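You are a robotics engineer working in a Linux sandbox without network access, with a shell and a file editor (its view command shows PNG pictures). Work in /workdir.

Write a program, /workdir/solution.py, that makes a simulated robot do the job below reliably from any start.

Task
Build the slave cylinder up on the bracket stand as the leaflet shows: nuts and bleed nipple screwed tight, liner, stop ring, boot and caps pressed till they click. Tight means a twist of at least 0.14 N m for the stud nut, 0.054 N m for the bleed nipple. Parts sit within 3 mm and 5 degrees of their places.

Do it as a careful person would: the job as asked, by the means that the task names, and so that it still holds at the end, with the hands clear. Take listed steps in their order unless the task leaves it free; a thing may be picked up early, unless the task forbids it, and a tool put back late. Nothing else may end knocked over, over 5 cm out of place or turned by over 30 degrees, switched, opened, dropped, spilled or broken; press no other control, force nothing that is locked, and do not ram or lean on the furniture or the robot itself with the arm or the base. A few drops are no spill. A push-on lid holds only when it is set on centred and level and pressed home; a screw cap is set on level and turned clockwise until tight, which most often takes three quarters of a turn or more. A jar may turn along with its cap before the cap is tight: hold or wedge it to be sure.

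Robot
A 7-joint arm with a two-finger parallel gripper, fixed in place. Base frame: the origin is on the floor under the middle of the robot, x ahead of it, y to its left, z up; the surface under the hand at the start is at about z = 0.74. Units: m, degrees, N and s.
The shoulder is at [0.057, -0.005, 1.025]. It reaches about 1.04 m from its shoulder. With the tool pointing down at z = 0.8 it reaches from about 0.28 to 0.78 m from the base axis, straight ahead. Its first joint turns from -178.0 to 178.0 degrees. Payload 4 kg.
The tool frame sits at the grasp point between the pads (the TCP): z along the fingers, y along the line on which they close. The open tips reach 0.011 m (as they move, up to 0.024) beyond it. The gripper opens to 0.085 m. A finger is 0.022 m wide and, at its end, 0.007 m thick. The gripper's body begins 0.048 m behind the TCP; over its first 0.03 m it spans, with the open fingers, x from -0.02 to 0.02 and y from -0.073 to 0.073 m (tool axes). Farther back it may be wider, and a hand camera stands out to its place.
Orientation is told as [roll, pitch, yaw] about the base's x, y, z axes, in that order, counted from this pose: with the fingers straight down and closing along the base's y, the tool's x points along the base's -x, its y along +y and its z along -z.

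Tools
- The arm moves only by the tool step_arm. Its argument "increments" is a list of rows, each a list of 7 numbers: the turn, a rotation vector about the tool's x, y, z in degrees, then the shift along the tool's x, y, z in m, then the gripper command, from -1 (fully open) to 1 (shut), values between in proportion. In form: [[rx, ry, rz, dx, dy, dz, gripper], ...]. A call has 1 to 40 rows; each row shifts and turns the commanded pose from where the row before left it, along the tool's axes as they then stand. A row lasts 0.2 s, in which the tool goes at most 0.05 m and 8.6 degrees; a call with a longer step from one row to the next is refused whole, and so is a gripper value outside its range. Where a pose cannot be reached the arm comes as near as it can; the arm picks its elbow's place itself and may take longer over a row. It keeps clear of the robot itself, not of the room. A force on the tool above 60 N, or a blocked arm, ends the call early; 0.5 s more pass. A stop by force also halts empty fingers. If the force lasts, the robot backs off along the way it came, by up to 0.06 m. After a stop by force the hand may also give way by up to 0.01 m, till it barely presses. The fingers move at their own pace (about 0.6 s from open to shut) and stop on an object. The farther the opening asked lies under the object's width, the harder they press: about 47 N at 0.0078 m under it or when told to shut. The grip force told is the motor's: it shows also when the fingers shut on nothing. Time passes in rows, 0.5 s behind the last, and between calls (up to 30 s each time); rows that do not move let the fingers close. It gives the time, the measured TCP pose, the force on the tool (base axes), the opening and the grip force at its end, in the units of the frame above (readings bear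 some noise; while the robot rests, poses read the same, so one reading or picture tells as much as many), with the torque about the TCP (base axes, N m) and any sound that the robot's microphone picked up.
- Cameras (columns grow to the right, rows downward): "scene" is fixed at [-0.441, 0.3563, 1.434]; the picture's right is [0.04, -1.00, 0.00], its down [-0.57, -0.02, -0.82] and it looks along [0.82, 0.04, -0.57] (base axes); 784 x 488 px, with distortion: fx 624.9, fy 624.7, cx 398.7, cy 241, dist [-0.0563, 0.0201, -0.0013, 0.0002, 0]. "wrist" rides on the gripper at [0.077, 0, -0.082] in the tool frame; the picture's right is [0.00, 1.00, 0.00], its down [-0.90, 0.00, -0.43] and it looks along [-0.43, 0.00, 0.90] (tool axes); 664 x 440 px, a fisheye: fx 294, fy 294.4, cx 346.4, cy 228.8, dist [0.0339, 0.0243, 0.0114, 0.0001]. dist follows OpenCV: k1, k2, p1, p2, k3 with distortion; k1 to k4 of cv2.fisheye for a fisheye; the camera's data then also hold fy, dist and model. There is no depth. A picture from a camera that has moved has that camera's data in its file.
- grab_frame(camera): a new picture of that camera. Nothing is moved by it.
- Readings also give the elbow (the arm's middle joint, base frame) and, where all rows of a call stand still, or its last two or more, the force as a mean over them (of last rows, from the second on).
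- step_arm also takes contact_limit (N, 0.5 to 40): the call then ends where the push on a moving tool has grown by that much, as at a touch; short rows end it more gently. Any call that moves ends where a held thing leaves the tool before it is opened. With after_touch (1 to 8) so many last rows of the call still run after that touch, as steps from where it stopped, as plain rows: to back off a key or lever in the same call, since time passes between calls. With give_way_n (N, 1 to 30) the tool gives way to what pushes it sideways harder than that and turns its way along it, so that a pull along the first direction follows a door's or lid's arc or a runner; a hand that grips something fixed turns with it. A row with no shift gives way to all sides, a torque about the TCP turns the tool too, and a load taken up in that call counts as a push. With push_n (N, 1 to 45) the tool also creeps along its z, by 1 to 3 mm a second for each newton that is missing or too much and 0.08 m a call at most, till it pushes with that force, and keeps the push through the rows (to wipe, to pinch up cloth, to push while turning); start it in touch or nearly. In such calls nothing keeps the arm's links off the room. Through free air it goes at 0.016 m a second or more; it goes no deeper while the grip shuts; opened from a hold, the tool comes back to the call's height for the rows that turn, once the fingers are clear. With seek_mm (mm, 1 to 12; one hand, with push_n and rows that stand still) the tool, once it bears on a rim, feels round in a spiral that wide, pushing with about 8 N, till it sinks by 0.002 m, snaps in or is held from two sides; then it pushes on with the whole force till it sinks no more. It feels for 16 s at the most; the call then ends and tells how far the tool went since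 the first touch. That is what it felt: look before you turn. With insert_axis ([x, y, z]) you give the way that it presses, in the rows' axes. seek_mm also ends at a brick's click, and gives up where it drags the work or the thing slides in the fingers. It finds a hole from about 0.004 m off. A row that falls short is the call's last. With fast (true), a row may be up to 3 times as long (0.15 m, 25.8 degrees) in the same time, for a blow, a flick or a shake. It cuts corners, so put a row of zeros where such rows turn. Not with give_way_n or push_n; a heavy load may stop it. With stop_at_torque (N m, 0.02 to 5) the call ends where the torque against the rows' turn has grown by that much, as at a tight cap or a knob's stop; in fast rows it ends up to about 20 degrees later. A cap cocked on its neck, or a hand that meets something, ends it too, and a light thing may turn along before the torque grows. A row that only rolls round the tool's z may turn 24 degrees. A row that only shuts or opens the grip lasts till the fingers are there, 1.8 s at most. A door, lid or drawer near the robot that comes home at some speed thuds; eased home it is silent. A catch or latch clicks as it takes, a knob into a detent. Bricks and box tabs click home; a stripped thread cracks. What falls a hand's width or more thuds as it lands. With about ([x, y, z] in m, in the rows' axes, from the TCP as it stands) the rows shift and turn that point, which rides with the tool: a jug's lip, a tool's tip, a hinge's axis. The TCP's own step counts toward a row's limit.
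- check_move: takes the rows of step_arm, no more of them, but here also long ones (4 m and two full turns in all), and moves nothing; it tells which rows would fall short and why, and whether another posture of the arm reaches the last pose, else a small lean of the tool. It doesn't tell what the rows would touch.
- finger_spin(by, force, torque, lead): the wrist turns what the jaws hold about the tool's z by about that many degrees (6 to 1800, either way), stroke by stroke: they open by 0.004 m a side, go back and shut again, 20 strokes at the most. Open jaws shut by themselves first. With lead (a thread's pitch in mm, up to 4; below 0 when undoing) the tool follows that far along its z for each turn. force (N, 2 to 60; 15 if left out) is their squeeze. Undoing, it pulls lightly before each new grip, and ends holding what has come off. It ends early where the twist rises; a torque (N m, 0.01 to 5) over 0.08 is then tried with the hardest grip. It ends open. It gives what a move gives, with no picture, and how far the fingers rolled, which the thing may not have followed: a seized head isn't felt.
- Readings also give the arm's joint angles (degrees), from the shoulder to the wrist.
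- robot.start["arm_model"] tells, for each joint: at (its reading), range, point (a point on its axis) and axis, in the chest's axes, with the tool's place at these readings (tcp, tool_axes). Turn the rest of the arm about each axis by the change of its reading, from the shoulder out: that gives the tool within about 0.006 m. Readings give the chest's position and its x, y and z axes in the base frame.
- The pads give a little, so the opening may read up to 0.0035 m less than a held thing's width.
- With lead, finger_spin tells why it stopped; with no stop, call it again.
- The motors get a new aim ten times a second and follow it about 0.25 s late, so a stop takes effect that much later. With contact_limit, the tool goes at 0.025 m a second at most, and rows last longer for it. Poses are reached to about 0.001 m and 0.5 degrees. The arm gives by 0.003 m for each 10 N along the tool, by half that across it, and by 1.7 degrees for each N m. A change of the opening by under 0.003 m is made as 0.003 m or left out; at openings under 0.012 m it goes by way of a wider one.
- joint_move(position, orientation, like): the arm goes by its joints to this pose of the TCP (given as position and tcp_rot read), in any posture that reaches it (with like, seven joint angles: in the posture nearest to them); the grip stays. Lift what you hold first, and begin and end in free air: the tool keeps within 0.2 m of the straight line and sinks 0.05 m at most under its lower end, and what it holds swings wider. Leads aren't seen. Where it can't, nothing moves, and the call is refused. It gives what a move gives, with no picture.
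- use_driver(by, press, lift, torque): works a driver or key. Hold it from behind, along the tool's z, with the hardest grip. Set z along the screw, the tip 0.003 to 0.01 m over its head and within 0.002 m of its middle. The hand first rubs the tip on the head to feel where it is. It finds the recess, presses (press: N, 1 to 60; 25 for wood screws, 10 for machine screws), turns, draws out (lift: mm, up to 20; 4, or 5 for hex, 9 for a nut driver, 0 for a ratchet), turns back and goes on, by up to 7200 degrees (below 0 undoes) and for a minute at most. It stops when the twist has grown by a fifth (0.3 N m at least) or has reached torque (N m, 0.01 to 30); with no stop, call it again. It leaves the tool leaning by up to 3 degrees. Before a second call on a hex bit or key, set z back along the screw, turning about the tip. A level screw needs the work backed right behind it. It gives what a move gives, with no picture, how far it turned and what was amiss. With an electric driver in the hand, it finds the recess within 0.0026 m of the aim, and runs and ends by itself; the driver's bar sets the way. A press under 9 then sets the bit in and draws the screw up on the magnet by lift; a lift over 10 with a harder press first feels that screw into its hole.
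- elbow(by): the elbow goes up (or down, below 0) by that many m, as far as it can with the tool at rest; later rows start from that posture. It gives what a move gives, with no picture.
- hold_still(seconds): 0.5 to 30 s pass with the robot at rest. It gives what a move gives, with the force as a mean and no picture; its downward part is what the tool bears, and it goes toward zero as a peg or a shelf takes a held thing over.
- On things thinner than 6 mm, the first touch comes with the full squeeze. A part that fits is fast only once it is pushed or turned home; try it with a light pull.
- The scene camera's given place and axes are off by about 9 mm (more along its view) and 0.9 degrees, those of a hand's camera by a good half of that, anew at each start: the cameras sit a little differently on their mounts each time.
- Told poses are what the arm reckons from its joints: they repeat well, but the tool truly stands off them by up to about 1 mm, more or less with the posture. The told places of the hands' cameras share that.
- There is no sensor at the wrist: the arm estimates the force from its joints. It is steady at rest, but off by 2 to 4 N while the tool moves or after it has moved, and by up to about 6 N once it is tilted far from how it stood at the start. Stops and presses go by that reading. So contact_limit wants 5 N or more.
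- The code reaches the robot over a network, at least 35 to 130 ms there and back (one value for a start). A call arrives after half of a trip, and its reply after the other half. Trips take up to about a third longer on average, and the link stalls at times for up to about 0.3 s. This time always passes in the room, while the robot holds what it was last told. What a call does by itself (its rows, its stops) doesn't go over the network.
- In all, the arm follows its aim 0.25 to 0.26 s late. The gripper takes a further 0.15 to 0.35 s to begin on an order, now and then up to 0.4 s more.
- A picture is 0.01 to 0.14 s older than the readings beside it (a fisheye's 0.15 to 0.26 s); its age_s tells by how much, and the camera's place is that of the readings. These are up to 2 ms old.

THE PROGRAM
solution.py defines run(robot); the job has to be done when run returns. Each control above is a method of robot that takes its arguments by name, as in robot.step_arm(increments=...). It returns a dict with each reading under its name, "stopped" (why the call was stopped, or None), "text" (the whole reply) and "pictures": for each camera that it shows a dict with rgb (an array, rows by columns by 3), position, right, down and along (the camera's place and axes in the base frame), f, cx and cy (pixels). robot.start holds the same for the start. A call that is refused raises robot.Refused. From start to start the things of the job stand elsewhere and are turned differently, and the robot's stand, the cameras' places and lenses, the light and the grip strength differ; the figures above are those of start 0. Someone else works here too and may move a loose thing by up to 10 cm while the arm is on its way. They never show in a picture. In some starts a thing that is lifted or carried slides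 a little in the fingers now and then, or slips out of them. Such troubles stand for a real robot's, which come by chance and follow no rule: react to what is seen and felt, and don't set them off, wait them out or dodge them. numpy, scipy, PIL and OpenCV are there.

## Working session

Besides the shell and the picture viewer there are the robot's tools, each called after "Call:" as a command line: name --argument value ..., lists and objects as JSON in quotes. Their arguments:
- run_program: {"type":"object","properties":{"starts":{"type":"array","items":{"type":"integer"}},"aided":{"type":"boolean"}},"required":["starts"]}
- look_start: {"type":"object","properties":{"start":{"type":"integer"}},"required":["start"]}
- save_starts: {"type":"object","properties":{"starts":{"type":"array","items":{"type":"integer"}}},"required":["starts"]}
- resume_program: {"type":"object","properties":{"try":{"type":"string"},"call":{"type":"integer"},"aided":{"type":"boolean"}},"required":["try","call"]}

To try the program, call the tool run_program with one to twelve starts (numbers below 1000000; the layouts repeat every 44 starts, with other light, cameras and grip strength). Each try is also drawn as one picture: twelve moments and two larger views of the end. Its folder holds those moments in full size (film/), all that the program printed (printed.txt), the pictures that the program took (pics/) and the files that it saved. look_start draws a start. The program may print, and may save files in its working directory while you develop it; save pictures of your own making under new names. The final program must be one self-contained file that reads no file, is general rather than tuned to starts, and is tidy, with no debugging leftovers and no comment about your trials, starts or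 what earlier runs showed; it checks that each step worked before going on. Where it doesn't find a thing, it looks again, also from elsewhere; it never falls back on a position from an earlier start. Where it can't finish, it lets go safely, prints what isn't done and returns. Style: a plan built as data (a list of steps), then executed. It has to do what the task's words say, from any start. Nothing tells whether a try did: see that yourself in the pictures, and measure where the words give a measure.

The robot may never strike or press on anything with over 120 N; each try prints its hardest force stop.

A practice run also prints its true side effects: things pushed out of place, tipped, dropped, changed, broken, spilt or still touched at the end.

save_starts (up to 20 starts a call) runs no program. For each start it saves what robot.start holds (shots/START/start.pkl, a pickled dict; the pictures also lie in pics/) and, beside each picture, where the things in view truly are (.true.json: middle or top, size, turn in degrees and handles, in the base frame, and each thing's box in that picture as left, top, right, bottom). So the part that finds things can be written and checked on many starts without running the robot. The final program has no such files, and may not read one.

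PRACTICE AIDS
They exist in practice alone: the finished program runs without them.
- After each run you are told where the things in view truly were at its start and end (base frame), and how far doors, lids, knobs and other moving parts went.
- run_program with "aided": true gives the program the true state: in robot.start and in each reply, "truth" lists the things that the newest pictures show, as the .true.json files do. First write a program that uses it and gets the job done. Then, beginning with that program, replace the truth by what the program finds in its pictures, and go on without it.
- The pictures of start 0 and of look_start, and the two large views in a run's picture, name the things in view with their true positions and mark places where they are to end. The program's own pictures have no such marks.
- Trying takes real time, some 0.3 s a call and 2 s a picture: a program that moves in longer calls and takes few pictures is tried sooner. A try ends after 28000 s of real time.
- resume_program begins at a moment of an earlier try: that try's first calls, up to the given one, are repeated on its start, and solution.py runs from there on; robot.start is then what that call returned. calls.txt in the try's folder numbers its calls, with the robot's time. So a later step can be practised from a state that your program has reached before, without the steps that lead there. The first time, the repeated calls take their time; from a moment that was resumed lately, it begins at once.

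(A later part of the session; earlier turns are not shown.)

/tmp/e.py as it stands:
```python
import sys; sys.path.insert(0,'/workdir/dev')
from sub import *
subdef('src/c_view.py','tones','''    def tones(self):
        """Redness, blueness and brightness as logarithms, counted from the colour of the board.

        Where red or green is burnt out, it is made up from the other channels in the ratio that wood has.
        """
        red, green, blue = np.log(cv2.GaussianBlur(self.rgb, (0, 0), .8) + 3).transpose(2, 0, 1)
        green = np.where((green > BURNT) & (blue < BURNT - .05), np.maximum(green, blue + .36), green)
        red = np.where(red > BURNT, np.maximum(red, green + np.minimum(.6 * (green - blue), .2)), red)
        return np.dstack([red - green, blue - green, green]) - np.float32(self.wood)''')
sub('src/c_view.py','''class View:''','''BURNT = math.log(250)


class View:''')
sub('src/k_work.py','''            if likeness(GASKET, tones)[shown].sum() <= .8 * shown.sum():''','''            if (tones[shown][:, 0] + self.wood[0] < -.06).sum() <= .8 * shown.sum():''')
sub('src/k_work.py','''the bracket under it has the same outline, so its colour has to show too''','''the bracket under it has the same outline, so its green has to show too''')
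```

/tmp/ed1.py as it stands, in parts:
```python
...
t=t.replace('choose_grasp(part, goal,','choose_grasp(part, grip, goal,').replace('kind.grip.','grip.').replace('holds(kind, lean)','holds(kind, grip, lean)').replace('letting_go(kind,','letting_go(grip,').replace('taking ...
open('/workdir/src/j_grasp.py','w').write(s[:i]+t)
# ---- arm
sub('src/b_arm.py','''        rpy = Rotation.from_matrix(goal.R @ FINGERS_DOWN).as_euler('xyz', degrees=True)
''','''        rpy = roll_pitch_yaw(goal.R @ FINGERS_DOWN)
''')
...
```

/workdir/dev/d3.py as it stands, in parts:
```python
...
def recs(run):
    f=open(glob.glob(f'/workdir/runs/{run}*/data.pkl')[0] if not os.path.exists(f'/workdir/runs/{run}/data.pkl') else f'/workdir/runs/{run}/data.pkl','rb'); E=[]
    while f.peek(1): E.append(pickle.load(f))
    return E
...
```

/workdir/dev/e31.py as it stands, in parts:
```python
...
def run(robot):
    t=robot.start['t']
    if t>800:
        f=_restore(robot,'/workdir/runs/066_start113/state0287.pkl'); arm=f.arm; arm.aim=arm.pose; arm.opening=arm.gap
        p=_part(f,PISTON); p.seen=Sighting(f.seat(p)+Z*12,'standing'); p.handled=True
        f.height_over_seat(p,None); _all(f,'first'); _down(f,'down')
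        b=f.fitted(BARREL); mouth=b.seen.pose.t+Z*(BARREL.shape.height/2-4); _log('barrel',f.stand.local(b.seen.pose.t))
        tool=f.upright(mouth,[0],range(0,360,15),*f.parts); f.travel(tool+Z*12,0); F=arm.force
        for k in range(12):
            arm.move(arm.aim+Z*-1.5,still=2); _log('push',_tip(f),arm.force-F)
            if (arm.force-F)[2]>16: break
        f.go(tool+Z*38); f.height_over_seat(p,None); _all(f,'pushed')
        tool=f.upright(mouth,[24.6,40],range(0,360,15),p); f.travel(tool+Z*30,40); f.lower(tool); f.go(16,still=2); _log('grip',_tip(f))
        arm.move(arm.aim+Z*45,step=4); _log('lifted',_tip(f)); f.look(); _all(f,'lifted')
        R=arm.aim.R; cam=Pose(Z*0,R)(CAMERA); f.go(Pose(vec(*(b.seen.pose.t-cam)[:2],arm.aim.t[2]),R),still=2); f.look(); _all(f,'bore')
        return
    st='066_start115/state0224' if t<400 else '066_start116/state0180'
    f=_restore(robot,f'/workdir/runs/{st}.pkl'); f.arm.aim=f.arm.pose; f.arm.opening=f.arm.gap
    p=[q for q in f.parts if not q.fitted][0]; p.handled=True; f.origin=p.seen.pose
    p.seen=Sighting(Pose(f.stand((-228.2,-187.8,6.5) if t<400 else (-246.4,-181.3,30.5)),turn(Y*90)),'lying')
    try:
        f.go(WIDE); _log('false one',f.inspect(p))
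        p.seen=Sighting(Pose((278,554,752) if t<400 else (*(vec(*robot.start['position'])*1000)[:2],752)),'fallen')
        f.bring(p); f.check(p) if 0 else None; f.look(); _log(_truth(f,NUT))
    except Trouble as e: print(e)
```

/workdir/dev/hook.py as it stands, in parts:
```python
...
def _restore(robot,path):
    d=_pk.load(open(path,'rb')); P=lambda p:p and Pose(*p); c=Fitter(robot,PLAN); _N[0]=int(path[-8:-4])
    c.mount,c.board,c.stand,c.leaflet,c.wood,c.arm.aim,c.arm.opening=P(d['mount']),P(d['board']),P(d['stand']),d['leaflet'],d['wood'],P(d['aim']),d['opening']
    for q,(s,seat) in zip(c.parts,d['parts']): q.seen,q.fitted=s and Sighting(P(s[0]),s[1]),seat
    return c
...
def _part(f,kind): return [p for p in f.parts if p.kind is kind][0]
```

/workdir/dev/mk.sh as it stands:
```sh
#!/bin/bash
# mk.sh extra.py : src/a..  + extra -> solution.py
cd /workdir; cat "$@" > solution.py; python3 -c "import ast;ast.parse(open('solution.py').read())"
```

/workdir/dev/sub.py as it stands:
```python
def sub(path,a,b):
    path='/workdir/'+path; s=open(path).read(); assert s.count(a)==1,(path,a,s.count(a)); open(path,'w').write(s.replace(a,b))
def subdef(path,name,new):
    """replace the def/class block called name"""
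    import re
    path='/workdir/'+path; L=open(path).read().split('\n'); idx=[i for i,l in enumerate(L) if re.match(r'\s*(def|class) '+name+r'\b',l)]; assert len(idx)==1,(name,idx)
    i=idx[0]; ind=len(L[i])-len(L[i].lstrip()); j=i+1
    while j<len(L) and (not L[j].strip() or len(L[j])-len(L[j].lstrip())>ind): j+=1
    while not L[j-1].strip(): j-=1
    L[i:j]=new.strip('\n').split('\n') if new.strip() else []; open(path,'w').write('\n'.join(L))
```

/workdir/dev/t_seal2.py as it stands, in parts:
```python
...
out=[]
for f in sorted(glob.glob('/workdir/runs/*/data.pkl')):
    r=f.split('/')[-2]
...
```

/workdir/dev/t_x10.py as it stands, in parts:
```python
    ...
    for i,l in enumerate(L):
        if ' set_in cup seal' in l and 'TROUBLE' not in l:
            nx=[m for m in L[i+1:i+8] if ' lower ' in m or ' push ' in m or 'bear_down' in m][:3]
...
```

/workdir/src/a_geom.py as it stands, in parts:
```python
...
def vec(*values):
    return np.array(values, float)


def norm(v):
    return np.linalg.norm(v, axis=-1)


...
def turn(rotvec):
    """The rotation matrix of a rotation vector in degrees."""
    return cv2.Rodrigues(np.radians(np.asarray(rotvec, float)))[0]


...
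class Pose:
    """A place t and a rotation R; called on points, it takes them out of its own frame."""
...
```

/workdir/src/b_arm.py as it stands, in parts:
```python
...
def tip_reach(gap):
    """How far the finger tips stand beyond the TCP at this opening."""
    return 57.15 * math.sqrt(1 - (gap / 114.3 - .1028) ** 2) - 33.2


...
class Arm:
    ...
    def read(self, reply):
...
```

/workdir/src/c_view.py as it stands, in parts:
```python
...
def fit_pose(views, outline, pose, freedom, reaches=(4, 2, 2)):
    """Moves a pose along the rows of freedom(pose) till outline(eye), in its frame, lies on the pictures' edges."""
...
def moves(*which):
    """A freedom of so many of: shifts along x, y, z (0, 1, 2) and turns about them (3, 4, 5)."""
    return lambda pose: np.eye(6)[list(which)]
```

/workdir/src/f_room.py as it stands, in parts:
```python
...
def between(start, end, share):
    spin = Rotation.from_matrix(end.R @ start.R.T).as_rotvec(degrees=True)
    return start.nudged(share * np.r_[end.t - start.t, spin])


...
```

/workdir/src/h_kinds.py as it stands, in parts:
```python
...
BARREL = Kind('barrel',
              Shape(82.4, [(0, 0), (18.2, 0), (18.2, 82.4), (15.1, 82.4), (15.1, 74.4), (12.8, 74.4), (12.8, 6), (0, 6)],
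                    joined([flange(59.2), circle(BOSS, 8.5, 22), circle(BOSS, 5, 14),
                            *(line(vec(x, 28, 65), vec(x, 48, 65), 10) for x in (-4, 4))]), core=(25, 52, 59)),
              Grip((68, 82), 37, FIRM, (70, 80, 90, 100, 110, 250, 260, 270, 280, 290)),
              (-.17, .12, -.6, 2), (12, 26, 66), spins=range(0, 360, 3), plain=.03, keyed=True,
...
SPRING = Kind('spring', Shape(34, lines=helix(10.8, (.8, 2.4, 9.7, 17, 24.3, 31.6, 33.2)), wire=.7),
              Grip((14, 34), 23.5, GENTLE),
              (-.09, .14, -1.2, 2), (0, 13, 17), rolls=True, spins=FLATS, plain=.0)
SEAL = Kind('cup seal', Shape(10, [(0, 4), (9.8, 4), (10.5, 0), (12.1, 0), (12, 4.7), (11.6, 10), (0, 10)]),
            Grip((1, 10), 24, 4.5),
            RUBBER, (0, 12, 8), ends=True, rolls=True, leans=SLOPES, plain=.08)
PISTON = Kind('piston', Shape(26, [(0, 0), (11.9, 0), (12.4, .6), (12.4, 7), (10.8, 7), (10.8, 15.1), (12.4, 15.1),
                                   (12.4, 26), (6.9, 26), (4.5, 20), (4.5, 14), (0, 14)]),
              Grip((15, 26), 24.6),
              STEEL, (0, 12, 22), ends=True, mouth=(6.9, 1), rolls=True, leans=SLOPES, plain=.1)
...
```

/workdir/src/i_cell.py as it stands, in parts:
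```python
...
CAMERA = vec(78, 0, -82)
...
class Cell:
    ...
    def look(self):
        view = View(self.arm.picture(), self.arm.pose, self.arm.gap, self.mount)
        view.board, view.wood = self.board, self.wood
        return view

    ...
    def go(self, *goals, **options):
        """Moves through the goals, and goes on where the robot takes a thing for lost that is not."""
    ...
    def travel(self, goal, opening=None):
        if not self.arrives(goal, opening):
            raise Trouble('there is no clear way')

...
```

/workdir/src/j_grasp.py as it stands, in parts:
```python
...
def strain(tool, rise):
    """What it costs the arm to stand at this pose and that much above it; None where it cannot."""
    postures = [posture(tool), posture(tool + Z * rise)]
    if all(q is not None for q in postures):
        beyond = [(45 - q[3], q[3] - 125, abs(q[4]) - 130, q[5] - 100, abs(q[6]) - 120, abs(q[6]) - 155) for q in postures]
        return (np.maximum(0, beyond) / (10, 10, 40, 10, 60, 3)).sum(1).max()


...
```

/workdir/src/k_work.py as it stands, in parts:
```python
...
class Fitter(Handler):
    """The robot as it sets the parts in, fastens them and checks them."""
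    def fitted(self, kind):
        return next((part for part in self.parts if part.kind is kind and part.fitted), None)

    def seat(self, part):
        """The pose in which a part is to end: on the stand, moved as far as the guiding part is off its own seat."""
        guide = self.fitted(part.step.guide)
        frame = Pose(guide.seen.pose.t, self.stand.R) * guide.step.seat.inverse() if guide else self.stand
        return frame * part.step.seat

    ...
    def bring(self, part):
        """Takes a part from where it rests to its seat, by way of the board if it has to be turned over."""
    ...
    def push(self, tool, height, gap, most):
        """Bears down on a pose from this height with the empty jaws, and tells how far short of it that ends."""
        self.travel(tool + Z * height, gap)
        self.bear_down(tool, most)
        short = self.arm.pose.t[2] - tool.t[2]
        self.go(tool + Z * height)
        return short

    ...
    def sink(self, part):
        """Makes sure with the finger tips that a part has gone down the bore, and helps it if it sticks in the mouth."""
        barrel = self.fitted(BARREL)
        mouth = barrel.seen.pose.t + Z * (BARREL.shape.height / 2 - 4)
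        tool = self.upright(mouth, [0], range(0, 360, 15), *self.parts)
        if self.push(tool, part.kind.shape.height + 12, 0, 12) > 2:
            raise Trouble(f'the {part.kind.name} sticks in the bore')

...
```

View /workdir/pics/t.png

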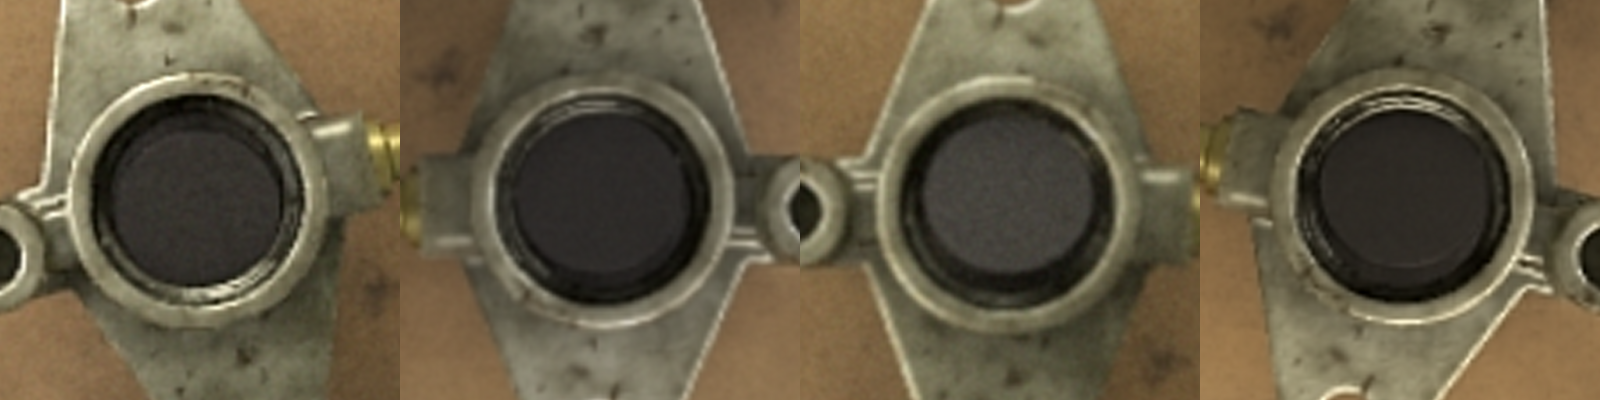

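```bash
cd /workdir/dev; cat > e33.py <<'E'

_M,_GAP,_SPIN=METHOD
def _tb2(self,part,view):
    b=self.fitted(BARREL); p=fit_pose([view],BARREL.shape.outline,b.seen.pose,moves(0,1,5),(3,2,2))
    b.seen.pose=between(b.seen.pose,p,.5); return True
Fitter.take_bearings=_tb2
def run(robot):
    import glob
    P=vec(*robot.start['position'])*1000
    s=min({3:(201.5,463),4:(237,498),7:(272,463),11:(166,569)}.items(),key=lambda kv:abs(norm(P[:2]-kv[1])-78)+abs(robot.start['t']-{3:147,4:138,7:140,11:134}[kv[0]]))[0]
    f=_restore(robot,sorted(glob.glob(f'/workdir/runs/072_start{s}/state*.pkl'))[0]); arm=f.arm; arm.aim=arm.pose; arm.opening=arm.gap
    b=_part(f,BARREL); b.fitted=True; home=arm.aim
    for k in (SPRING,SEAL): q=_part(f,k); q.seen.pose=f.seat(q); q.fitted=True
    v=f.look(); b.seen.pose=fit_pose([v],BARREL.shape.outline,b.seen.pose,moves(0,1,5),(6,3,2,2)); rim=b.seen.pose.t+Z*41.2
    say=lambda tag:print(tag,[(t['name'][-6:],(vec(*t['centre'])*1000-rim).round(),t['tilt']) for t in f.truth if t['name'] in('cup seal','cylinder piston') and norm((vec(*t['centre'])*1000-rim)[:2])<20])
    if _M=='piston':
        f.bring(_part(f,PISTON)); f.travel(home,30); f.look(); say('piston'); return
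    R=min((home.R@turn(Z*k) for k in (_SPIN,_SPIN-180)),key=lambda R:strain(Pose(rim+Z*25,R),30) if strain(Pose(rim+Z*25,R),30) is not None else 99)
    tool=Pose(rim+Z*(tip_reach(_GAP)-4),R); short=f.push(tool,22,_GAP,12); g=arm.gap
    f.travel(home,30); f.look(); say(f'start {s} gap {g:.1f} short {short:.1f}')
E
cd ..; sed 's/METHOD/"tips",0,90/' dev/e33.py > /tmp/e.py; dev/mk.sh src/*.py dev/hook.py /tmp/e.py; for s in 3 4 7 11; do tail -n 1 runs/072_start$s/calls.txt | cut -c1-80; done
```

```text
68 147.1 s grab_frame
66 138.3 s grab_frame
66 139.8 s grab_frame
65 133.7 s grab_frame
```

Call:
resume_program --try "072_start3" --call 68 --aided true

```text
start 3: the program ran to its end; ended at 171 s after 10 calls; force stops 0; side effects: none; picture: runs/073_start3/film.png
truly, at the start (base frame, m): flange gasket middle [0.199, 0.628, 0.761], turned -45.0 degrees; cylinder barrel middle [0.205, 0.464, 0.793], turned -45.0 degrees; thick washer middle [0.12, 0.566, 0.761], turned -45.0 degrees; thick washer middle [0.156, 0.53, 0.761], turned -45.0 degrees; return spring middle [0.709, 0.184, 0.769], turned 13.0 degrees; cup seal middle [0.517, 0.025, 0.757], turned -139.0 degrees; cylinder piston middle [0.522, 0.189, 0.765], turned -55.0 degrees; clutch rod middle [0.672, 0.17, 0.789], turned -45.0 degrees; steel liner middle [0.279, 0.541, 0.76], turned -45.0 degrees; stud nut middle [0.081, 0.527, 0.763], turned -45.0 degrees; stud nut middle [0.117, 0.491, 0.763], turned -45.0 degrees; brass stop ring middle [0.556, 0.282, 0.756], turned 135.0 degrees; bleed nipple middle [0.601, 0.265, 0.758], turned -110.0 degrees; red dust cap middle [0.546, -0.073, 0.746], turned -91.0 degrees; rubber boot middle [0.668, 0.072, 0.77], turned -166.0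 degrees; blue rod tip middle [0.636, 0.154, 0.76], turned -76.0 degrees
truly, at the end (base frame, m): flange gasket middle [0.199, 0.628, 0.761], turned -45.0 degrees; cylinder barrel middle [0.205, 0.464, 0.793], turned -45.0 degrees; thick washer middle [0.12, 0.566, 0.761], turned -45.0 degrees; thick washer middle [0.156, 0.53, 0.761], turned -45.0 degrees; cup seal middle [0.201, 0.463, 0.797], turned -135.0 degrees; cylinder piston middle [0.522, 0.189, 0.765], turned -55.0 degrees; clutch rod middle [0.672, 0.17, 0.789], turned -45.0 degrees; steel liner middle [0.279, 0.541, 0.76], turned -45.0 degrees; stud nut middle [0.081, 0.527, 0.763], turned -45.0 degrees; stud nut middle [0.117, 0.491, 0.763], turned -45.0 degrees; brass stop ring middle [0.556, 0.282, 0.756], turned 135.0 degrees; bleed nipple middle [0.601, 0.265, 0.758], turned -110.0 degrees; red dust cap middle [0.546, -0.073, 0.746], turned -91.0 degrees; rubber boot middle [0.668, 0.072, 0.77], turned -166.0 degrees; blue rod tip middle [0.636, 0.154, 0.76], turned -76.0 degrees; box spanner middle [0.092, 0.431, 0.812], turned -45.0 degrees
start 3 gap 0.0 short -0.1 [('p seal', array([ -1.,   0., -37.]), 0)]
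```

Call:
resume_program --try "072_start4" --call 66 --aided true

```text
start 4: the program ran to its end; ended at 162 s after 10 calls; force stops 0; side effects: none; picture: runs/074_start4/film.png
truly, at the start (base frame, m): flange gasket middle [0.235, 0.663, 0.761], turned -45.0 degrees; cylinder barrel middle [0.241, 0.5, 0.793], turned -45.0 degrees; thick washer middle [0.156, 0.601, 0.761], turned -45.0 degrees; thick washer middle [0.191, 0.566, 0.761], turned -45.0 degrees; return spring middle [0.576, 0.177, 0.769], turned 24.0 degrees; cup seal middle [0.564, 0.071, 0.757], turned -27.0 degrees; cylinder piston middle [0.624, 0.262, 0.765], turned -148.0 degrees; clutch rod middle [0.707, 0.205, 0.789], turned -45.0 degrees; steel liner middle [0.315, 0.576, 0.76], turned -45.0 degrees; stud nut middle [0.117, 0.562, 0.763], turned -45.0 degrees; stud nut middle [0.152, 0.527, 0.763], turned -45.0 degrees; brass stop ring middle [0.572, 0.295, 0.756], turned 112.0 degrees; bleed nipple middle [0.538, 0.044, 0.758], turned -169.0 degrees; red dust cap middle [0.605, 0.37, 0.758], turned 133.0 degrees; rubber boot middle [0.691, 0.1, 0.77], turned 149.0 degrees; blue rod tip middle [0.764, 0.21, 0.76], turned -11.0 degrees
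truly, at the end (base frame, m): flange gasket middle [0.235, 0.663, 0.761], turned -45.0 degrees; cylinder barrel middle [0.241, 0.5, 0.793], turned -45.0 degrees; thick washer middle [0.156, 0.601, 0.761], turned -45.0 degrees; thick washer middle [0.191, 0.566, 0.761], turned -45.0 degrees; cup seal middle [0.237, 0.499, 0.797], turned -20.0 degrees; cylinder piston middle [0.624, 0.262, 0.765], turned -148.0 degrees; clutch rod middle [0.707, 0.205, 0.789], turned -45.0 degrees; steel liner middle [0.315, 0.576, 0.76], turned -45.0 degrees; stud nut middle [0.117, 0.562, 0.763], turned -45.0 degrees; stud nut middle [0.152, 0.527, 0.763], turned -45.0 degrees; brass stop ring middle [0.572, 0.295, 0.756], turned 112.0 degrees; bleed nipple middle [0.483, 0.08, 0.758], turned -171.0 degrees; rubber boot middle [0.691, 0.1, 0.77], turned 149.0 degrees; blue rod tip middle [0.764, 0.21, 0.76], turned -11.0 degrees; box spanner middle [0.127, 0.467, 0.812], turned -45.0 degrees; bracket stand middle [0.443, 0.401, 0.797], turned -45.0 degrees
start 4 gap 0.0 short 0.4 [('p seal', array([  1.,   1., -37.]), 0)]
```

Call:
resume_program --try "072_start7" --call 66 --aided true

```text
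start 7: the program ran to its end; ended at 165 s after 11 calls; force stops 0; side effects: none; picture: runs/075_start7/film.png
truly, at the start (base frame, m): flange gasket middle [0.27, 0.628, 0.761], turned -45.0 degrees; cylinder barrel middle [0.276, 0.464, 0.793], turned -45.0 degrees; thick washer middle [0.191, 0.566, 0.761], turned -45.0 degrees; thick washer middle [0.226, 0.53, 0.761], turned -45.0 degrees; return spring middle [0.762, 0.124, 0.769], turned -141.0 degrees; cup seal middle [0.68, 0.288, 0.757], turned -106.0 degrees; cylinder piston middle [0.607, 0.22, 0.765], turned 170.0 degrees; clutch rod middle [0.742, 0.17, 0.789], turned -45.0 degrees; steel liner middle [0.35, 0.541, 0.76], turned -45.0 degrees; stud nut middle [0.152, 0.527, 0.763], turned -45.0 degrees; stud nut middle [0.187, 0.491, 0.763], turned -45.0 degrees; brass stop ring middle [0.673, 0.058, 0.756], turned 145.0 degrees; bleed nipple middle [0.524, 0.081, 0.758], turned -48.0 degrees; rubber boot middle [0.633, 0.132, 0.77], turned 57.0 degrees; blue rod tip middle [0.688, -0.036, 0.748], turned -141.0 degrees; bracket stand middle [0.479, 0.366, 0.797], turned -45.0 degrees
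truly, at the end (base frame, m): flange gasket middle [0.27, 0.628, 0.761], turned -45.0 degrees; cylinder barrel middle [0.276, 0.464, 0.793], turned -45.0 degrees; thick washer middle [0.191, 0.566, 0.761], turned -45.0 degrees; thick washer middle [0.226, 0.53, 0.761], turned -45.0 degrees; cup seal middle [0.272, 0.463, 0.797], turned -111.0 degrees; cylinder piston middle [0.607, 0.22, 0.765], turned 170.0 degrees; clutch rod middle [0.742, 0.17, 0.789], turned -45.0 degrees; steel liner middle [0.35, 0.541, 0.76], turned -45.0 degrees; stud nut middle [0.152, 0.527, 0.763], turned -45.0 degrees; stud nut middle [0.187, 0.491, 0.763], turned -45.0 degrees; brass stop ring middle [0.673, 0.058, 0.756], turned 145.0 degrees; bleed nipple middle [0.524, 0.081, 0.758], turned -48.0 degrees; rubber boot middle [0.633, 0.132, 0.77], turned 57.0 degrees; blue rod tip middle [0.688, -0.036, 0.748], turned -141.0 degrees; box spanner middle [0.163, 0.431, 0.812], turned -45.0 degrees; bracket stand middle [0.479, 0.366, 0.797], turned -45.0 degrees
start 7 gap 0.0 short 0.9 [('p seal', array([ -1.,  -0., -37.]), 0)]
```

Call:
resume_program --try "072_start11" --call 65 --aided true

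```text
start 11: the program ran to its end; ended at 159 s after 11 calls; force stops 0; side effects: none; picture: runs/076_start11/film.png
truly, at the start (base frame, m): flange gasket middle [0.164, 0.734, 0.761], turned -45.0 degrees; cylinder barrel middle [0.17, 0.57, 0.793], turned -45.0 degrees; thick washer middle [0.085, 0.672, 0.761], turned -45.0 degrees; thick washer middle [0.12, 0.636, 0.761], turned -45.0 degrees; return spring middle [0.511, 0.192, 0.769], turned -130.0 degrees; cup seal middle [0.618, 0.355, 0.757], turned 142.0 degrees; cylinder piston middle [0.52, 0.081, 0.765], turned 178.0 degrees; clutch rod middle [0.636, 0.276, 0.789], turned -45.0 degrees; steel liner middle [0.266, 0.645, 0.76], turned 141.0 degrees; stud nut middle [0.046, 0.633, 0.763], turned -45.0 degrees; stud nut middle [0.081, 0.598, 0.763], turned -45.0 degrees; brass stop ring middle [0.444, 0.177, 0.756], turned 76.0 degrees; bleed nipple middle [0.493, 0.242, 0.758], turned -171.0 degrees; red dust cap middle [0.649, 0.236, 0.758], turned 159.0 degrees; rubber boot middle [0.596, 0.111, 0.766], turned -170.0 degrees; blue rod tip middle [0.512, 0.266, 0.76], turned -31.0 degrees
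truly, at the end (base frame, m): flange gasket middle [0.164, 0.734, 0.761], turned -45.0 degrees; cylinder barrel middle [0.17, 0.57, 0.793], turned -45.0 degrees; thick washer middle [0.085, 0.672, 0.761], turned -45.0 degrees; thick washer middle [0.12, 0.636, 0.761], turned -45.0 degrees; cup seal middle [0.166, 0.569, 0.797], turned 135.0 degrees; cylinder piston middle [0.52, 0.081, 0.765], turned 178.0 degrees; clutch rod middle [0.636, 0.276, 0.789], turned -45.0 degrees; steel liner middle [0.266, 0.645, 0.76], turned 141.0 degrees; stud nut middle [0.046, 0.633, 0.763], turned -45.0 degrees; stud nut middle [0.081, 0.598, 0.763], turned -45.0 degrees; red dust cap middle [0.649, 0.236, 0.758], turned 159.0 degrees; rubber boot middle [0.596, 0.111, 0.766], turned -170.0 degrees; box spanner middle [0.057, 0.537, 0.812], turned -45.0 degrees; slave cylinder job board middle [0.329, 0.428, 0.758], turned -45.0 degrees; bracket stand middle [0.373, 0.472, 0.797], turned -45.0 degrees; slave cylinder leaflet middle [0.522, 0.674, 0.873], turned -40.0 degrees
start 11 gap 0.0 short -0.0 [('p seal', array([ -0.,   1., -37.]), 0)]
```

```bash
cd /workdir/dev; cat > e34.py <<'E'

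def run(robot):
    dx,dy,half=PARAM
    f=_restore(robot,'/workdir/runs/066_start113/state0266.pkl'); arm=f.arm; arm.aim=arm.pose; arm.opening=19.5
    b=f.fitted(BARREL); rim=b.seen.pose.t+Z*41.2; at=arm.aim; out=[f'{dx} {dy} {half} rel {(at.t-rim)[:2]@at.R[:2,:2]}']
    def see():
        cam=Pose(Z*0,at.R)(CAMERA); f.go(Pose(vec(*(rim-cam)[:2],at.t[2]+40),at.R),still=1); f.look()
        out.append(str([((vec(*t['centre'])*1000-rim).round(),t['tilt']) for t in f.truth if t['name']=='cup seal']))
    if dx or dy: f.go(at+(at.x*dx+at.y*dy),still=3)
    if half: f.go(half,still=2)
    f.go(30); f.go(arm.aim+Z*15,step=15); see()
    p=_part(f,SEAL); p.seen.pose=f.seat(p)+Z*8; f.sink(p); see(); print('RESULT',*out)
E
cd ..; sed 's/PARAM/0,0,0/' dev/e34.py > /tmp/e.py; dev/mk.sh src/*.py dev/hook.py /tmp/e.py; sed -n 279,286p runs/066_start113/calls.txt
```

```text
279 733.3 s step_arm
280 733.3 s grab_frame
281 734.8 s step_arm
282 739.0 s step_arm
283 740.1 s step_arm
284 741.6 s step_arm
285 743.4 s step_arm
286 748.3 s step_arm
```

Call:
resume_program --try "066_start113" --call 282 --aided true

```text
start 113: the program ran to its end; ended at 753 s after 10 calls; force stops 0; side effects: none; picture: runs/077_start113/film.png
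truly, at the start (base frame, m): flange gasket middle [0.27, 0.628, 0.761], turned -45.0 degrees; cylinder barrel middle [0.276, 0.464, 0.793], turned -45.0 degrees; thick washer middle [0.191, 0.566, 0.761], turned -45.0 degrees; thick washer middle [0.226, 0.53, 0.761], turned -45.0 degrees; return spring middle [0.546, 0.078, 0.769], turned 6.0 degrees; cup seal middle [0.622, 0.175, 0.757], turned 138.0 degrees; cylinder piston middle [0.77, 0.258, 0.752], turned 131.0 degrees; clutch rod middle [0.742, 0.17, 0.789], turned -45.0 degrees; steel liner middle [0.35, 0.541, 0.76], turned -45.0 degrees; stud nut middle [0.152, 0.527, 0.763], turned -45.0 degrees; stud nut middle [0.187, 0.491, 0.763], turned -45.0 degrees; brass stop ring middle [0.708, 0.032, 0.756], turned 46.0 degrees; bleed nipple middle [0.644, 0.127, 0.758], turned 108.0 degrees; red dust cap middle [0.687, 0.276, 0.758], turned -136.0 degrees; rubber boot middle [0.626, 0.017, 0.77], turned 98.0 degrees; blue rod tip middle [0.757, 0.146, 0.76], turned 40.0 degrees
truly, at the end (base frame, m): flange gasket middle [0.521, 0.324, 0.821], turned -45.0 degrees; cylinder barrel middle [0.523, 0.327, 0.81], turned -45.0 degrees; thick washer middle [0.548, 0.296, 0.83], turned -96.0 degrees; thick washer middle [0.491, 0.352, 0.83], turned -98.0 degrees; cup seal middle [0.519, 0.326, 0.814], turned 161.0 degrees; cylinder piston middle [0.77, 0.258, 0.752], turned 131.0 degrees; clutch rod middle [0.743, 0.17, 0.789], turned -45.0 degrees; steel liner middle [0.44, 0.405, 0.812], turned -114.0 degrees; stud nut middle [0.548, 0.296, 0.834], turned -117.0 degrees; stud nut middle [0.492, 0.353, 0.834], turned -117.0 degrees; brass stop ring middle [0.708, 0.032, 0.756], turned 46.0 degrees; bleed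 nipple middle [0.644, 0.127, 0.758], turned 108.0 degrees; red dust cap middle [0.687, 0.277, 0.758], turned -136.0 degrees; rubber boot middle [0.627, 0.017, 0.77], turned 99.0 degrees; blue rod tip middle [0.757, 0.146, 0.76], turned 41.0 degrees; bracket stand middle [0.479, 0.366, 0.797], turned -45.0 degrees
RESULT 0 0 0 rel [ 0.5 -0.3] [(array([ -0.,   0., -37.]), 0)] [(array([ -0.,   0., -37.]), 0)]
```

```bash
cd /workdir; cat > dev/e34.py <<'E'

def run(robot):
    import os
    n=int(open('/tmp/e34.n').read()) if os.path.exists('/tmp/e34.n') else 0
    n=len([d for d in os.listdir('/workdir/runs') if d.endswith('_start113') and int(d[:3])>77 and os.path.exists(f'/workdir/runs/{d}/film.png')])
    dx,dy,half=PARAM[n]
    f=_restore(robot,'/workdir/runs/066_start113/state0266.pkl'); arm=f.arm; arm.aim=arm.pose; arm.opening=19.5
    b=f.fitted(BARREL); rim=b.seen.pose.t+Z*41.2; at=arm.aim; out=[f'{dx} {dy} {half}']
    def see():
        cam=Pose(Z*0,at.R)(CAMERA); f.go(Pose(vec(*(rim-cam)[:2],at.t[2]+40),at.R),still=1); f.look()
        out.append(str([((vec(*t['centre'])*1000-rim).round(),t['tilt']) for t in f.truth if t['name']=='cup seal']))
    if dx or dy: f.go(at+(at.x*dx+at.y*dy),still=3)
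    if half: f.go(half,still=2)
    f.go(30); f.go(arm.aim+Z*15,step=15); see()
    p=_part(f,SEAL); p.seen.pose=f.seat(p)+Z*8; f.sink(p); see(); print('RESULT',*out)
E
sed 's/PARAM/[(.2,0,0),(.4,0,0),(.7,0,0),(0,-.3,0),(1.8,0,0),(2.5,0,0),(-1.2,0,0),(-1.5,0,0)]/' dev/e34.py > /tmp/e.py; dev/mk.sh src/*.py dev/hook.py /tmp/e.py; ls runs | tail -3
```

```text
075_start7
076_start11
077_start113
```

Call:
resume_program --try "066_start113" --call 282 --aided true

```text
start 113: the program ran to its end; ended at 754 s after 11 calls; force stops 0; side effects: none; picture: runs/078_start113/film.png
truly, at the start (base frame, m): flange gasket middle [0.27, 0.628, 0.761], turned -45.0 degrees; cylinder barrel middle [0.276, 0.464, 0.793], turned -45.0 degrees; thick washer middle [0.191, 0.566, 0.761], turned -45.0 degrees; thick washer middle [0.226, 0.53, 0.761], turned -45.0 degrees; return spring middle [0.546, 0.078, 0.769], turned 6.0 degrees; cup seal middle [0.622, 0.175, 0.757], turned 138.0 degrees; cylinder piston middle [0.77, 0.258, 0.752], turned 131.0 degrees; clutch rod middle [0.742, 0.17, 0.789], turned -45.0 degrees; steel liner middle [0.35, 0.541, 0.76], turned -45.0 degrees; stud nut middle [0.152, 0.527, 0.763], turned -45.0 degrees; stud nut middle [0.187, 0.491, 0.763], turned -45.0 degrees; brass stop ring middle [0.708, 0.032, 0.756], turned 46.0 degrees; bleed nipple middle [0.644, 0.127, 0.758], turned 108.0 degrees; red dust cap middle [0.687, 0.276, 0.758], turned -136.0 degrees; rubber boot middle [0.626, 0.017, 0.77], turned 98.0 degrees; blue rod tip middle [0.757, 0.146, 0.76], turned 40.0 degrees
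truly, at the end (base frame, m): flange gasket middle [0.521, 0.324, 0.821], turned -45.0 degrees; cylinder barrel middle [0.523, 0.327, 0.81], turned -45.0 degrees; thick washer middle [0.548, 0.296, 0.83], turned -96.0 degrees; thick washer middle [0.491, 0.352, 0.83], turned -98.0 degrees; cup seal middle [0.519, 0.327, 0.814], turned 160.0 degrees; cylinder piston middle [0.77, 0.258, 0.752], turned 131.0 degrees; clutch rod middle [0.743, 0.17, 0.789], turned -45.0 degrees; steel liner middle [0.44, 0.405, 0.812], turned -114.0 degrees; stud nut middle [0.548, 0.296, 0.834], turned -117.0 degrees; stud nut middle [0.492, 0.353, 0.834], turned -117.0 degrees; brass stop ring middle [0.708, 0.032, 0.756], turned 46.0 degrees; bleed nipple middle [0.644, 0.127, 0.758], turned 108.0 degrees; red dust cap middle [0.687, 0.277, 0.758], turned -136.0 degrees; rubber boot middle [0.627, 0.017, 0.77], turned 99.0 degrees; blue rod tip middle [0.757, 0.146, 0.76], turned 41.0 degrees; bracket stand middle [0.479, 0.366, 0.797], turned -45.0 degrees
RESULT 0.2 0 0 [(array([ -0.,   1., -37.]), 0)] [(array([ -0.,   1., -37.]), 0)]
```

Call:
resume_program --try "066_start113" --call 282 --aided true

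```text
start 113: the program ran to its end; ended at 755 s after 11 calls; force stops 0; side effects: none; picture: runs/079_start113/film.png
truly, at the start (base frame, m): flange gasket middle [0.27, 0.628, 0.761], turned -45.0 degrees; cylinder barrel middle [0.276, 0.464, 0.793], turned -45.0 degrees; thick washer middle [0.191, 0.566, 0.761], turned -45.0 degrees; thick washer middle [0.226, 0.53, 0.761], turned -45.0 degrees; return spring middle [0.546, 0.078, 0.769], turned 6.0 degrees; cup seal middle [0.622, 0.175, 0.757], turned 138.0 degrees; cylinder piston middle [0.77, 0.258, 0.752], turned 131.0 degrees; clutch rod middle [0.742, 0.17, 0.789], turned -45.0 degrees; steel liner middle [0.35, 0.541, 0.76], turned -45.0 degrees; stud nut middle [0.152, 0.527, 0.763], turned -45.0 degrees; stud nut middle [0.187, 0.491, 0.763], turned -45.0 degrees; brass stop ring middle [0.708, 0.032, 0.756], turned 46.0 degrees; bleed nipple middle [0.644, 0.127, 0.758], turned 108.0 degrees; red dust cap middle [0.687, 0.276, 0.758], turned -136.0 degrees; rubber boot middle [0.626, 0.017, 0.77], turned 98.0 degrees; blue rod tip middle [0.757, 0.146, 0.76], turned 40.0 degrees
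truly, at the end (base frame, m): flange gasket middle [0.521, 0.324, 0.821], turned -45.0 degrees; cylinder barrel middle [0.523, 0.327, 0.81], turned -45.0 degrees; thick washer middle [0.548, 0.296, 0.83], turned -96.0 degrees; thick washer middle [0.491, 0.352, 0.83], turned -98.0 degrees; cup seal middle [0.519, 0.327, 0.814], turned 160.0 degrees; cylinder piston middle [0.77, 0.258, 0.752], turned 131.0 degrees; clutch rod middle [0.743, 0.17, 0.789], turned -45.0 degrees; steel liner middle [0.44, 0.405, 0.812], turned -114.0 degrees; stud nut middle [0.548, 0.296, 0.834], turned -117.0 degrees; stud nut middle [0.492, 0.353, 0.834], turned -117.0 degrees; brass stop ring middle [0.708, 0.032, 0.756], turned 46.0 degrees; bleed nipple middle [0.644, 0.127, 0.758], turned 108.0 degrees; red dust cap middle [0.687, 0.277, 0.758], turned -136.0 degrees; rubber boot middle [0.627, 0.017, 0.77], turned 99.0 degrees; blue rod tip middle [0.757, 0.146, 0.76], turned 41.0 degrees; bracket stand middle [0.479, 0.366, 0.797], turned -45.0 degrees
RESULT 0.4 0 0 [(array([ -0.,   1., -37.]), 0)] [(array([ -0.,   1., -37.]), 0)]
```

Call:
resume_program --try "066_start113" --call 282 --aided true

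```text
start 113: the program ran to its end; ended at 755 s after 12 calls; force stops 0; side effects: none; picture: runs/080_start113/film.png
truly, at the start (base frame, m): flange gasket middle [0.27, 0.628, 0.761], turned -45.0 degrees; cylinder barrel middle [0.276, 0.464, 0.793], turned -45.0 degrees; thick washer middle [0.191, 0.566, 0.761], turned -45.0 degrees; thick washer middle [0.226, 0.53, 0.761], turned -45.0 degrees; return spring middle [0.546, 0.078, 0.769], turned 6.0 degrees; cup seal middle [0.622, 0.175, 0.757], turned 138.0 degrees; cylinder piston middle [0.77, 0.258, 0.752], turned 131.0 degrees; clutch rod middle [0.742, 0.17, 0.789], turned -45.0 degrees; steel liner middle [0.35, 0.541, 0.76], turned -45.0 degrees; stud nut middle [0.152, 0.527, 0.763], turned -45.0 degrees; stud nut middle [0.187, 0.491, 0.763], turned -45.0 degrees; brass stop ring middle [0.708, 0.032, 0.756], turned 46.0 degrees; bleed nipple middle [0.644, 0.127, 0.758], turned 108.0 degrees; red dust cap middle [0.687, 0.276, 0.758], turned -136.0 degrees; rubber boot middle [0.626, 0.017, 0.77], turned 98.0 degrees; blue rod tip middle [0.757, 0.146, 0.76], turned 40.0 degrees
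truly, at the end (base frame, m): flange gasket middle [0.521, 0.324, 0.821], turned -45.0 degrees; cylinder barrel middle [0.523, 0.327, 0.81], turned -45.0 degrees; thick washer middle [0.548, 0.296, 0.83], turned -96.0 degrees; thick washer middle [0.491, 0.352, 0.83], turned -98.0 degrees; cup seal middle [0.519, 0.327, 0.814], turned 159.0 degrees; cylinder piston middle [0.77, 0.258, 0.752], turned 131.0 degrees; clutch rod middle [0.743, 0.17, 0.789], turned -45.0 degrees; steel liner middle [0.44, 0.405, 0.812], turned -114.0 degrees; stud nut middle [0.548, 0.296, 0.834], turned -117.0 degrees; stud nut middle [0.492, 0.353, 0.834], turned -117.0 degrees; brass stop ring middle [0.708, 0.032, 0.756], turned 46.0 degrees; bleed nipple middle [0.644, 0.127, 0.758], turned 108.0 degrees; red dust cap middle [0.687, 0.277, 0.758], turned -136.0 degrees; rubber boot middle [0.627, 0.017, 0.77], turned 99.0 degrees; blue rod tip middle [0.757, 0.146, 0.76], turned 41.0 degrees; bracket stand middle [0.479, 0.366, 0.797], turned -45.0 degrees
RESULT 0.7 0 0 [(array([-0.,  0., -5.]), 18)] [(array([ -0.,   1., -37.]), 0)]
```

Call:
resume_program --try "066_start113" --call 282 --aided true

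```text
start 113: the program ran to its end; ended at 756 s after 11 calls; force stops 0; side effects: none; picture: runs/081_start113/film.png
truly, at the start (base frame, m): flange gasket middle [0.27, 0.628, 0.761], turned -45.0 degrees; cylinder barrel middle [0.276, 0.464, 0.793], turned -45.0 degrees; thick washer middle [0.191, 0.566, 0.761], turned -45.0 degrees; thick washer middle [0.226, 0.53, 0.761], turned -45.0 degrees; return spring middle [0.546, 0.078, 0.769], turned 6.0 degrees; cup seal middle [0.622, 0.175, 0.757], turned 138.0 degrees; cylinder piston middle [0.77, 0.258, 0.752], turned 131.0 degrees; clutch rod middle [0.742, 0.17, 0.789], turned -45.0 degrees; steel liner middle [0.35, 0.541, 0.76], turned -45.0 degrees; stud nut middle [0.152, 0.527, 0.763], turned -45.0 degrees; stud nut middle [0.187, 0.491, 0.763], turned -45.0 degrees; brass stop ring middle [0.708, 0.032, 0.756], turned 46.0 degrees; bleed nipple middle [0.644, 0.127, 0.758], turned 108.0 degrees; red dust cap middle [0.687, 0.276, 0.758], turned -136.0 degrees; rubber boot middle [0.626, 0.017, 0.77], turned 98.0 degrees; blue rod tip middle [0.757, 0.146, 0.76], turned 40.0 degrees
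truly, at the end (base frame, m): flange gasket middle [0.521, 0.324, 0.821], turned -45.0 degrees; cylinder barrel middle [0.523, 0.327, 0.81], turned -45.0 degrees; thick washer middle [0.548, 0.296, 0.83], turned -96.0 degrees; thick washer middle [0.491, 0.352, 0.83], turned -98.0 degrees; cup seal middle [0.519, 0.327, 0.814], turned 160.0 degrees; cylinder piston middle [0.77, 0.258, 0.752], turned 131.0 degrees; clutch rod middle [0.743, 0.17, 0.789], turned -45.0 degrees; steel liner middle [0.44, 0.405, 0.812], turned -114.0 degrees; stud nut middle [0.548, 0.296, 0.834], turned -117.0 degrees; stud nut middle [0.492, 0.353, 0.834], turned -117.0 degrees; brass stop ring middle [0.708, 0.032, 0.756], turned 46.0 degrees; bleed nipple middle [0.644, 0.127, 0.758], turned 108.0 degrees; red dust cap middle [0.687, 0.277, 0.758], turned -136.0 degrees; rubber boot middle [0.627, 0.017, 0.77], turned 99.0 degrees; blue rod tip middle [0.757, 0.146, 0.76], turned 41.0 degrees; bracket stand middle [0.479, 0.366, 0.797], turned -45.0 degrees
RESULT 0 -0.3 0 [(array([ -0.,   1., -37.]), 0)] [(array([ -0.,   1., -37.]), 0)]
```

```bash
cd /workdir; cat > dev/e35.py <<'E'

def run(robot):
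    f=_restore(robot,'/workdir/runs/066_start113/state0266.pkl'); arm=f.arm; arm.aim=arm.pose; arm.opening=30
    b=f.fitted(BARREL); rim=b.seen.pose.t+Z*41.2; at=arm.aim; out=[]
    def see():
        cam=Pose(Z*0,at.R)(CAMERA); f.go(Pose(vec(*(rim-cam)[:2],at.t[2]+25),at.R),still=1); f.look()
        out.append(str([((vec(*t['centre'])*1000-rim).round(),t['tilt']) for t in f.truth if t['name']=='cup seal']))
    see()
    p=_part(f,SEAL); p.seen.pose=f.seat(p)+Z*8; f.sink(p); see(); print('RESULT',*out)
E
dev/mk.sh src/*.py dev/hook.py dev/e35.py
```

```text
(no output)
```

Call:
resume_program --try "066_start113" --call 284 --aided true

```text
start 113: the program ran to its end; ended at 754 s after 8 calls; force stops 0; side effects: none; picture: runs/082_start113/film.png
truly, at the start (base frame, m): flange gasket middle [0.27, 0.628, 0.761], turned -45.0 degrees; cylinder barrel middle [0.276, 0.464, 0.793], turned -45.0 degrees; thick washer middle [0.191, 0.566, 0.761], turned -45.0 degrees; thick washer middle [0.226, 0.53, 0.761], turned -45.0 degrees; return spring middle [0.546, 0.078, 0.769], turned 6.0 degrees; cup seal middle [0.622, 0.175, 0.757], turned 138.0 degrees; cylinder piston middle [0.77, 0.258, 0.752], turned 131.0 degrees; clutch rod middle [0.742, 0.17, 0.789], turned -45.0 degrees; steel liner middle [0.35, 0.541, 0.76], turned -45.0 degrees; stud nut middle [0.152, 0.527, 0.763], turned -45.0 degrees; stud nut middle [0.187, 0.491, 0.763], turned -45.0 degrees; brass stop ring middle [0.708, 0.032, 0.756], turned 46.0 degrees; bleed nipple middle [0.644, 0.127, 0.758], turned 108.0 degrees; red dust cap middle [0.687, 0.276, 0.758], turned -136.0 degrees; rubber boot middle [0.626, 0.017, 0.77], turned 98.0 degrees; blue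 rod tip middle [0.757, 0.146, 0.76], turned 40.0 degrees
truly, at the end (base frame, m): flange gasket middle [0.521, 0.324, 0.821], turned -45.0 degrees; cylinder barrel middle [0.523, 0.327, 0.81], turned -45.0 degrees; thick washer middle [0.548, 0.296, 0.83], turned -96.0 degrees; thick washer middle [0.491, 0.352, 0.83], turned -98.0 degrees; cup seal middle [0.519, 0.326, 0.833], turned 158.0 degrees; cylinder piston middle [0.77, 0.258, 0.752], turned 131.0 degrees; clutch rod middle [0.743, 0.17, 0.789], turned -45.0 degrees; steel liner middle [0.44, 0.405, 0.812], turned -114.0 degrees; stud nut middle [0.548, 0.296, 0.834], turned -117.0 degrees; stud nut middle [0.492, 0.353, 0.834], turned -117.0 degrees; brass stop ring middle [0.708, 0.032, 0.756], turned 46.0 degrees; bleed nipple middle [0.644, 0.127, 0.758], turned 108.0 degrees; red dust cap middle [0.687, 0.277, 0.758], turned -136.0 degrees; rubber boot middle [0.627, 0.017, 0.77], turned 99.0 degrees; blue rod tip middle [0.757, 0.146, 0.76], turned 41.0 degrees; bracket stand middle [0.479, 0.366, 0.797], turned -45.0 degrees
RESULT [(array([ -0.,   0., -18.]), 9)] [(array([ -0.,   0., -18.]), 9)]
```

```bash
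cd /workdir/dev; cat > t_x12.py <<'E'
from d3 import *
for f in sorted(glob.glob('/workdir/runs/*/data.pkl')):
    r=f.split('/')[-2]
    if int(r[:3])<30 or int(r[:3])>71: continue
    try: E=recs(r)
    except Exception: continue
    ks=[k for k,e in enumerate(E) if e['name']=='set_in cup seal']
    if not ks: continue
    seq=[]
    for e in E[ks[-1]+1:]:
        for t in e['truth'] or []:
            if t['name']=='cup seal':
                z=round(t['centre'][2]*1000-752); s=(z,t['tilt'])
                if not seq or seq[-1][1:]!=s: seq.append((e['name'].replace('height_over_seat','hos'),*s))
    if seq and (abs(seq[0][1]-62)>1 or any(s[2]>8 for s in seq)): print(r,seq[:4])
    elif seq: print(r[:3],end=' ')
E
python3 t_x12.py; grep -E "truth|push|grip|lifted" ../runs/071_start113/log.txt | cut -c1-140 | head -30
```

```text
042 044 044 044 044_start22 [('inspect piston', 66, 87)]
044 044 044 045 045 045 045 045 045 045 050 050 050 050 050 050 050 050 050 050 050 050 052 052_start51 [('inspect piston', 70, 10), ('set_in piston', 62, 0)]
052 052 052 052 052 052 052 052 052 061 061 061 061 061 061 061 061 061 061 061_start50 [('inspect piston', 64, 9), ('set_in piston', 64, 8), ('hos piston', 62, 0)]
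066_start113 [('inspect piston', 81, 9), ('set_in piston', 62, 0)]
066 066  291    853    truth first cylinder barrel [87.  -0.3 58.2] 0 -46.0
 291    853    truth first return spring [84.9 -3.9 40.2] 0 -37.0
 291    853    truth first cup seal [84.9 -3.9 66.2] 84 -156.0
 291    853    truth first cylinder piston [84.9 -3.9 91.2] 2 -26.0
 294    860    truth down cylinder barrel [87.  -0.3 58.2] 0 -46.0
 294    860    truth down return spring [84.9 -3.9 40.2] 0 -37.0
 294    860    truth down cup seal [84.9 -3.9 66.2] 84 -156.0
 294    860    truth down cylinder piston [84.9 -3.9 91.2] 2 -26.0
 297    866 push tip [ 85.9  -3.6 105.5] tilt 0 gap 0.0 sq 44 F [-3.1  1.2 -0.3]   [-0.3 -0.6 -1.3]
 298    867 push tip [ 85.9  -3.5 105.1] tilt 0 gap 0.0 sq 44 F [-3.7  1.2  1.1]   [-0.9 -0.6  0.1]
 299    868 push tip [ 86.   -3.2 105.1] tilt 0 gap 0.0 sq 45 F [-4.1  0.8  2.9]   [-1.3 -1.   1.9]
 300    869 push tip [ 86.   -3.1 104.2] tilt 0 gap 0.0 sq 44 F [-3.8  0.4  4.2]   [-1.  -1.4  3.2]
 301    870 push tip [ 85.6  -3.3 103.3] tilt 0 gap 0.0 sq 44 F [-3.5  0.4  5.2]   [-0.7 -1.4  4.2]
 302    871 push tip [ 85.9  -3.2 102.4] tilt 0 gap 0.0 sq 44 F [-4.3 -0.2  6.9]   [-1.5 -2.   5.9]
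 303    872 push tip [ 85.7  -3.  101.8] tilt 0 gap 0.0 sq 44 F [-4.8 -0.3  7.7]   [-2.  -2.1  6.7]
 304    874 push tip [ 85.7  -3.  100.8] tilt 0 gap 0.0 sq 44 F [-5.2 -0.5  9.2]   [-2.4 -2.3  8.2]
 305    875 push tip [ 85.6  -2.9 100.3] tilt 0 gap 0.0 sq 44 F [-5.6 -0.8 10.9]   [-2.8 -2.6  9.9]
 306    876 push tip [ 85.5  -3.1 100. ] tilt 0 gap 0.0 sq 44 F [-5.3 -1.2 12.5]   [-2.5 -3.  11.5]
 307    877 push tip [85.4 -3.  99.6] tilt 0 gap 0.0 sq 45 F [-6.4 -1.7 14.4]   [-3.6 -3.5 13.4]
 308    878 push tip [85.4 -2.8 99.4] tilt 0 gap 0.0 sq 44 F [-6.9 -1.2 15.9]   [-4.1 -3.  14.9]
 311    881    truth pushed cylinder barrel [86.9 -0.3 58.2] 0 -46.0
 311    881    truth pushed return spring [84.8 -3.8 40.2] 0 -37.0
 311    881    truth pushed cup seal [84.8 -3.8 65.2] 88 -137.0
 311    881    truth pushed cylinder piston [84.8 -3.8 91.2] 2 -26.0
 315    893 grip tip [ 86.1  -3.3 100.5] tilt 0 gap 24.8 sq 55 F [-0.5 -0.9  1.5]  
 316    896 lifted tip [ 84.6  -3.3 145.9] tilt 0 gap 24.8 sq 54 F [-2.3 -0.8 -1.5]  
 317    896    truth lifted cylinder barrel [86.9 -0.3 58.2] 0 -46.0
 317    896    truth lifted return spring [84.8 -3.8 40.2] 0 -37.0
 317    896    truth lifted cup seal [84.8 -3.8 66.2] 89 -136.0
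 317    896    truth lifted cylinder piston [ 83.4  -3.8 136.2] 2 -26.0
```

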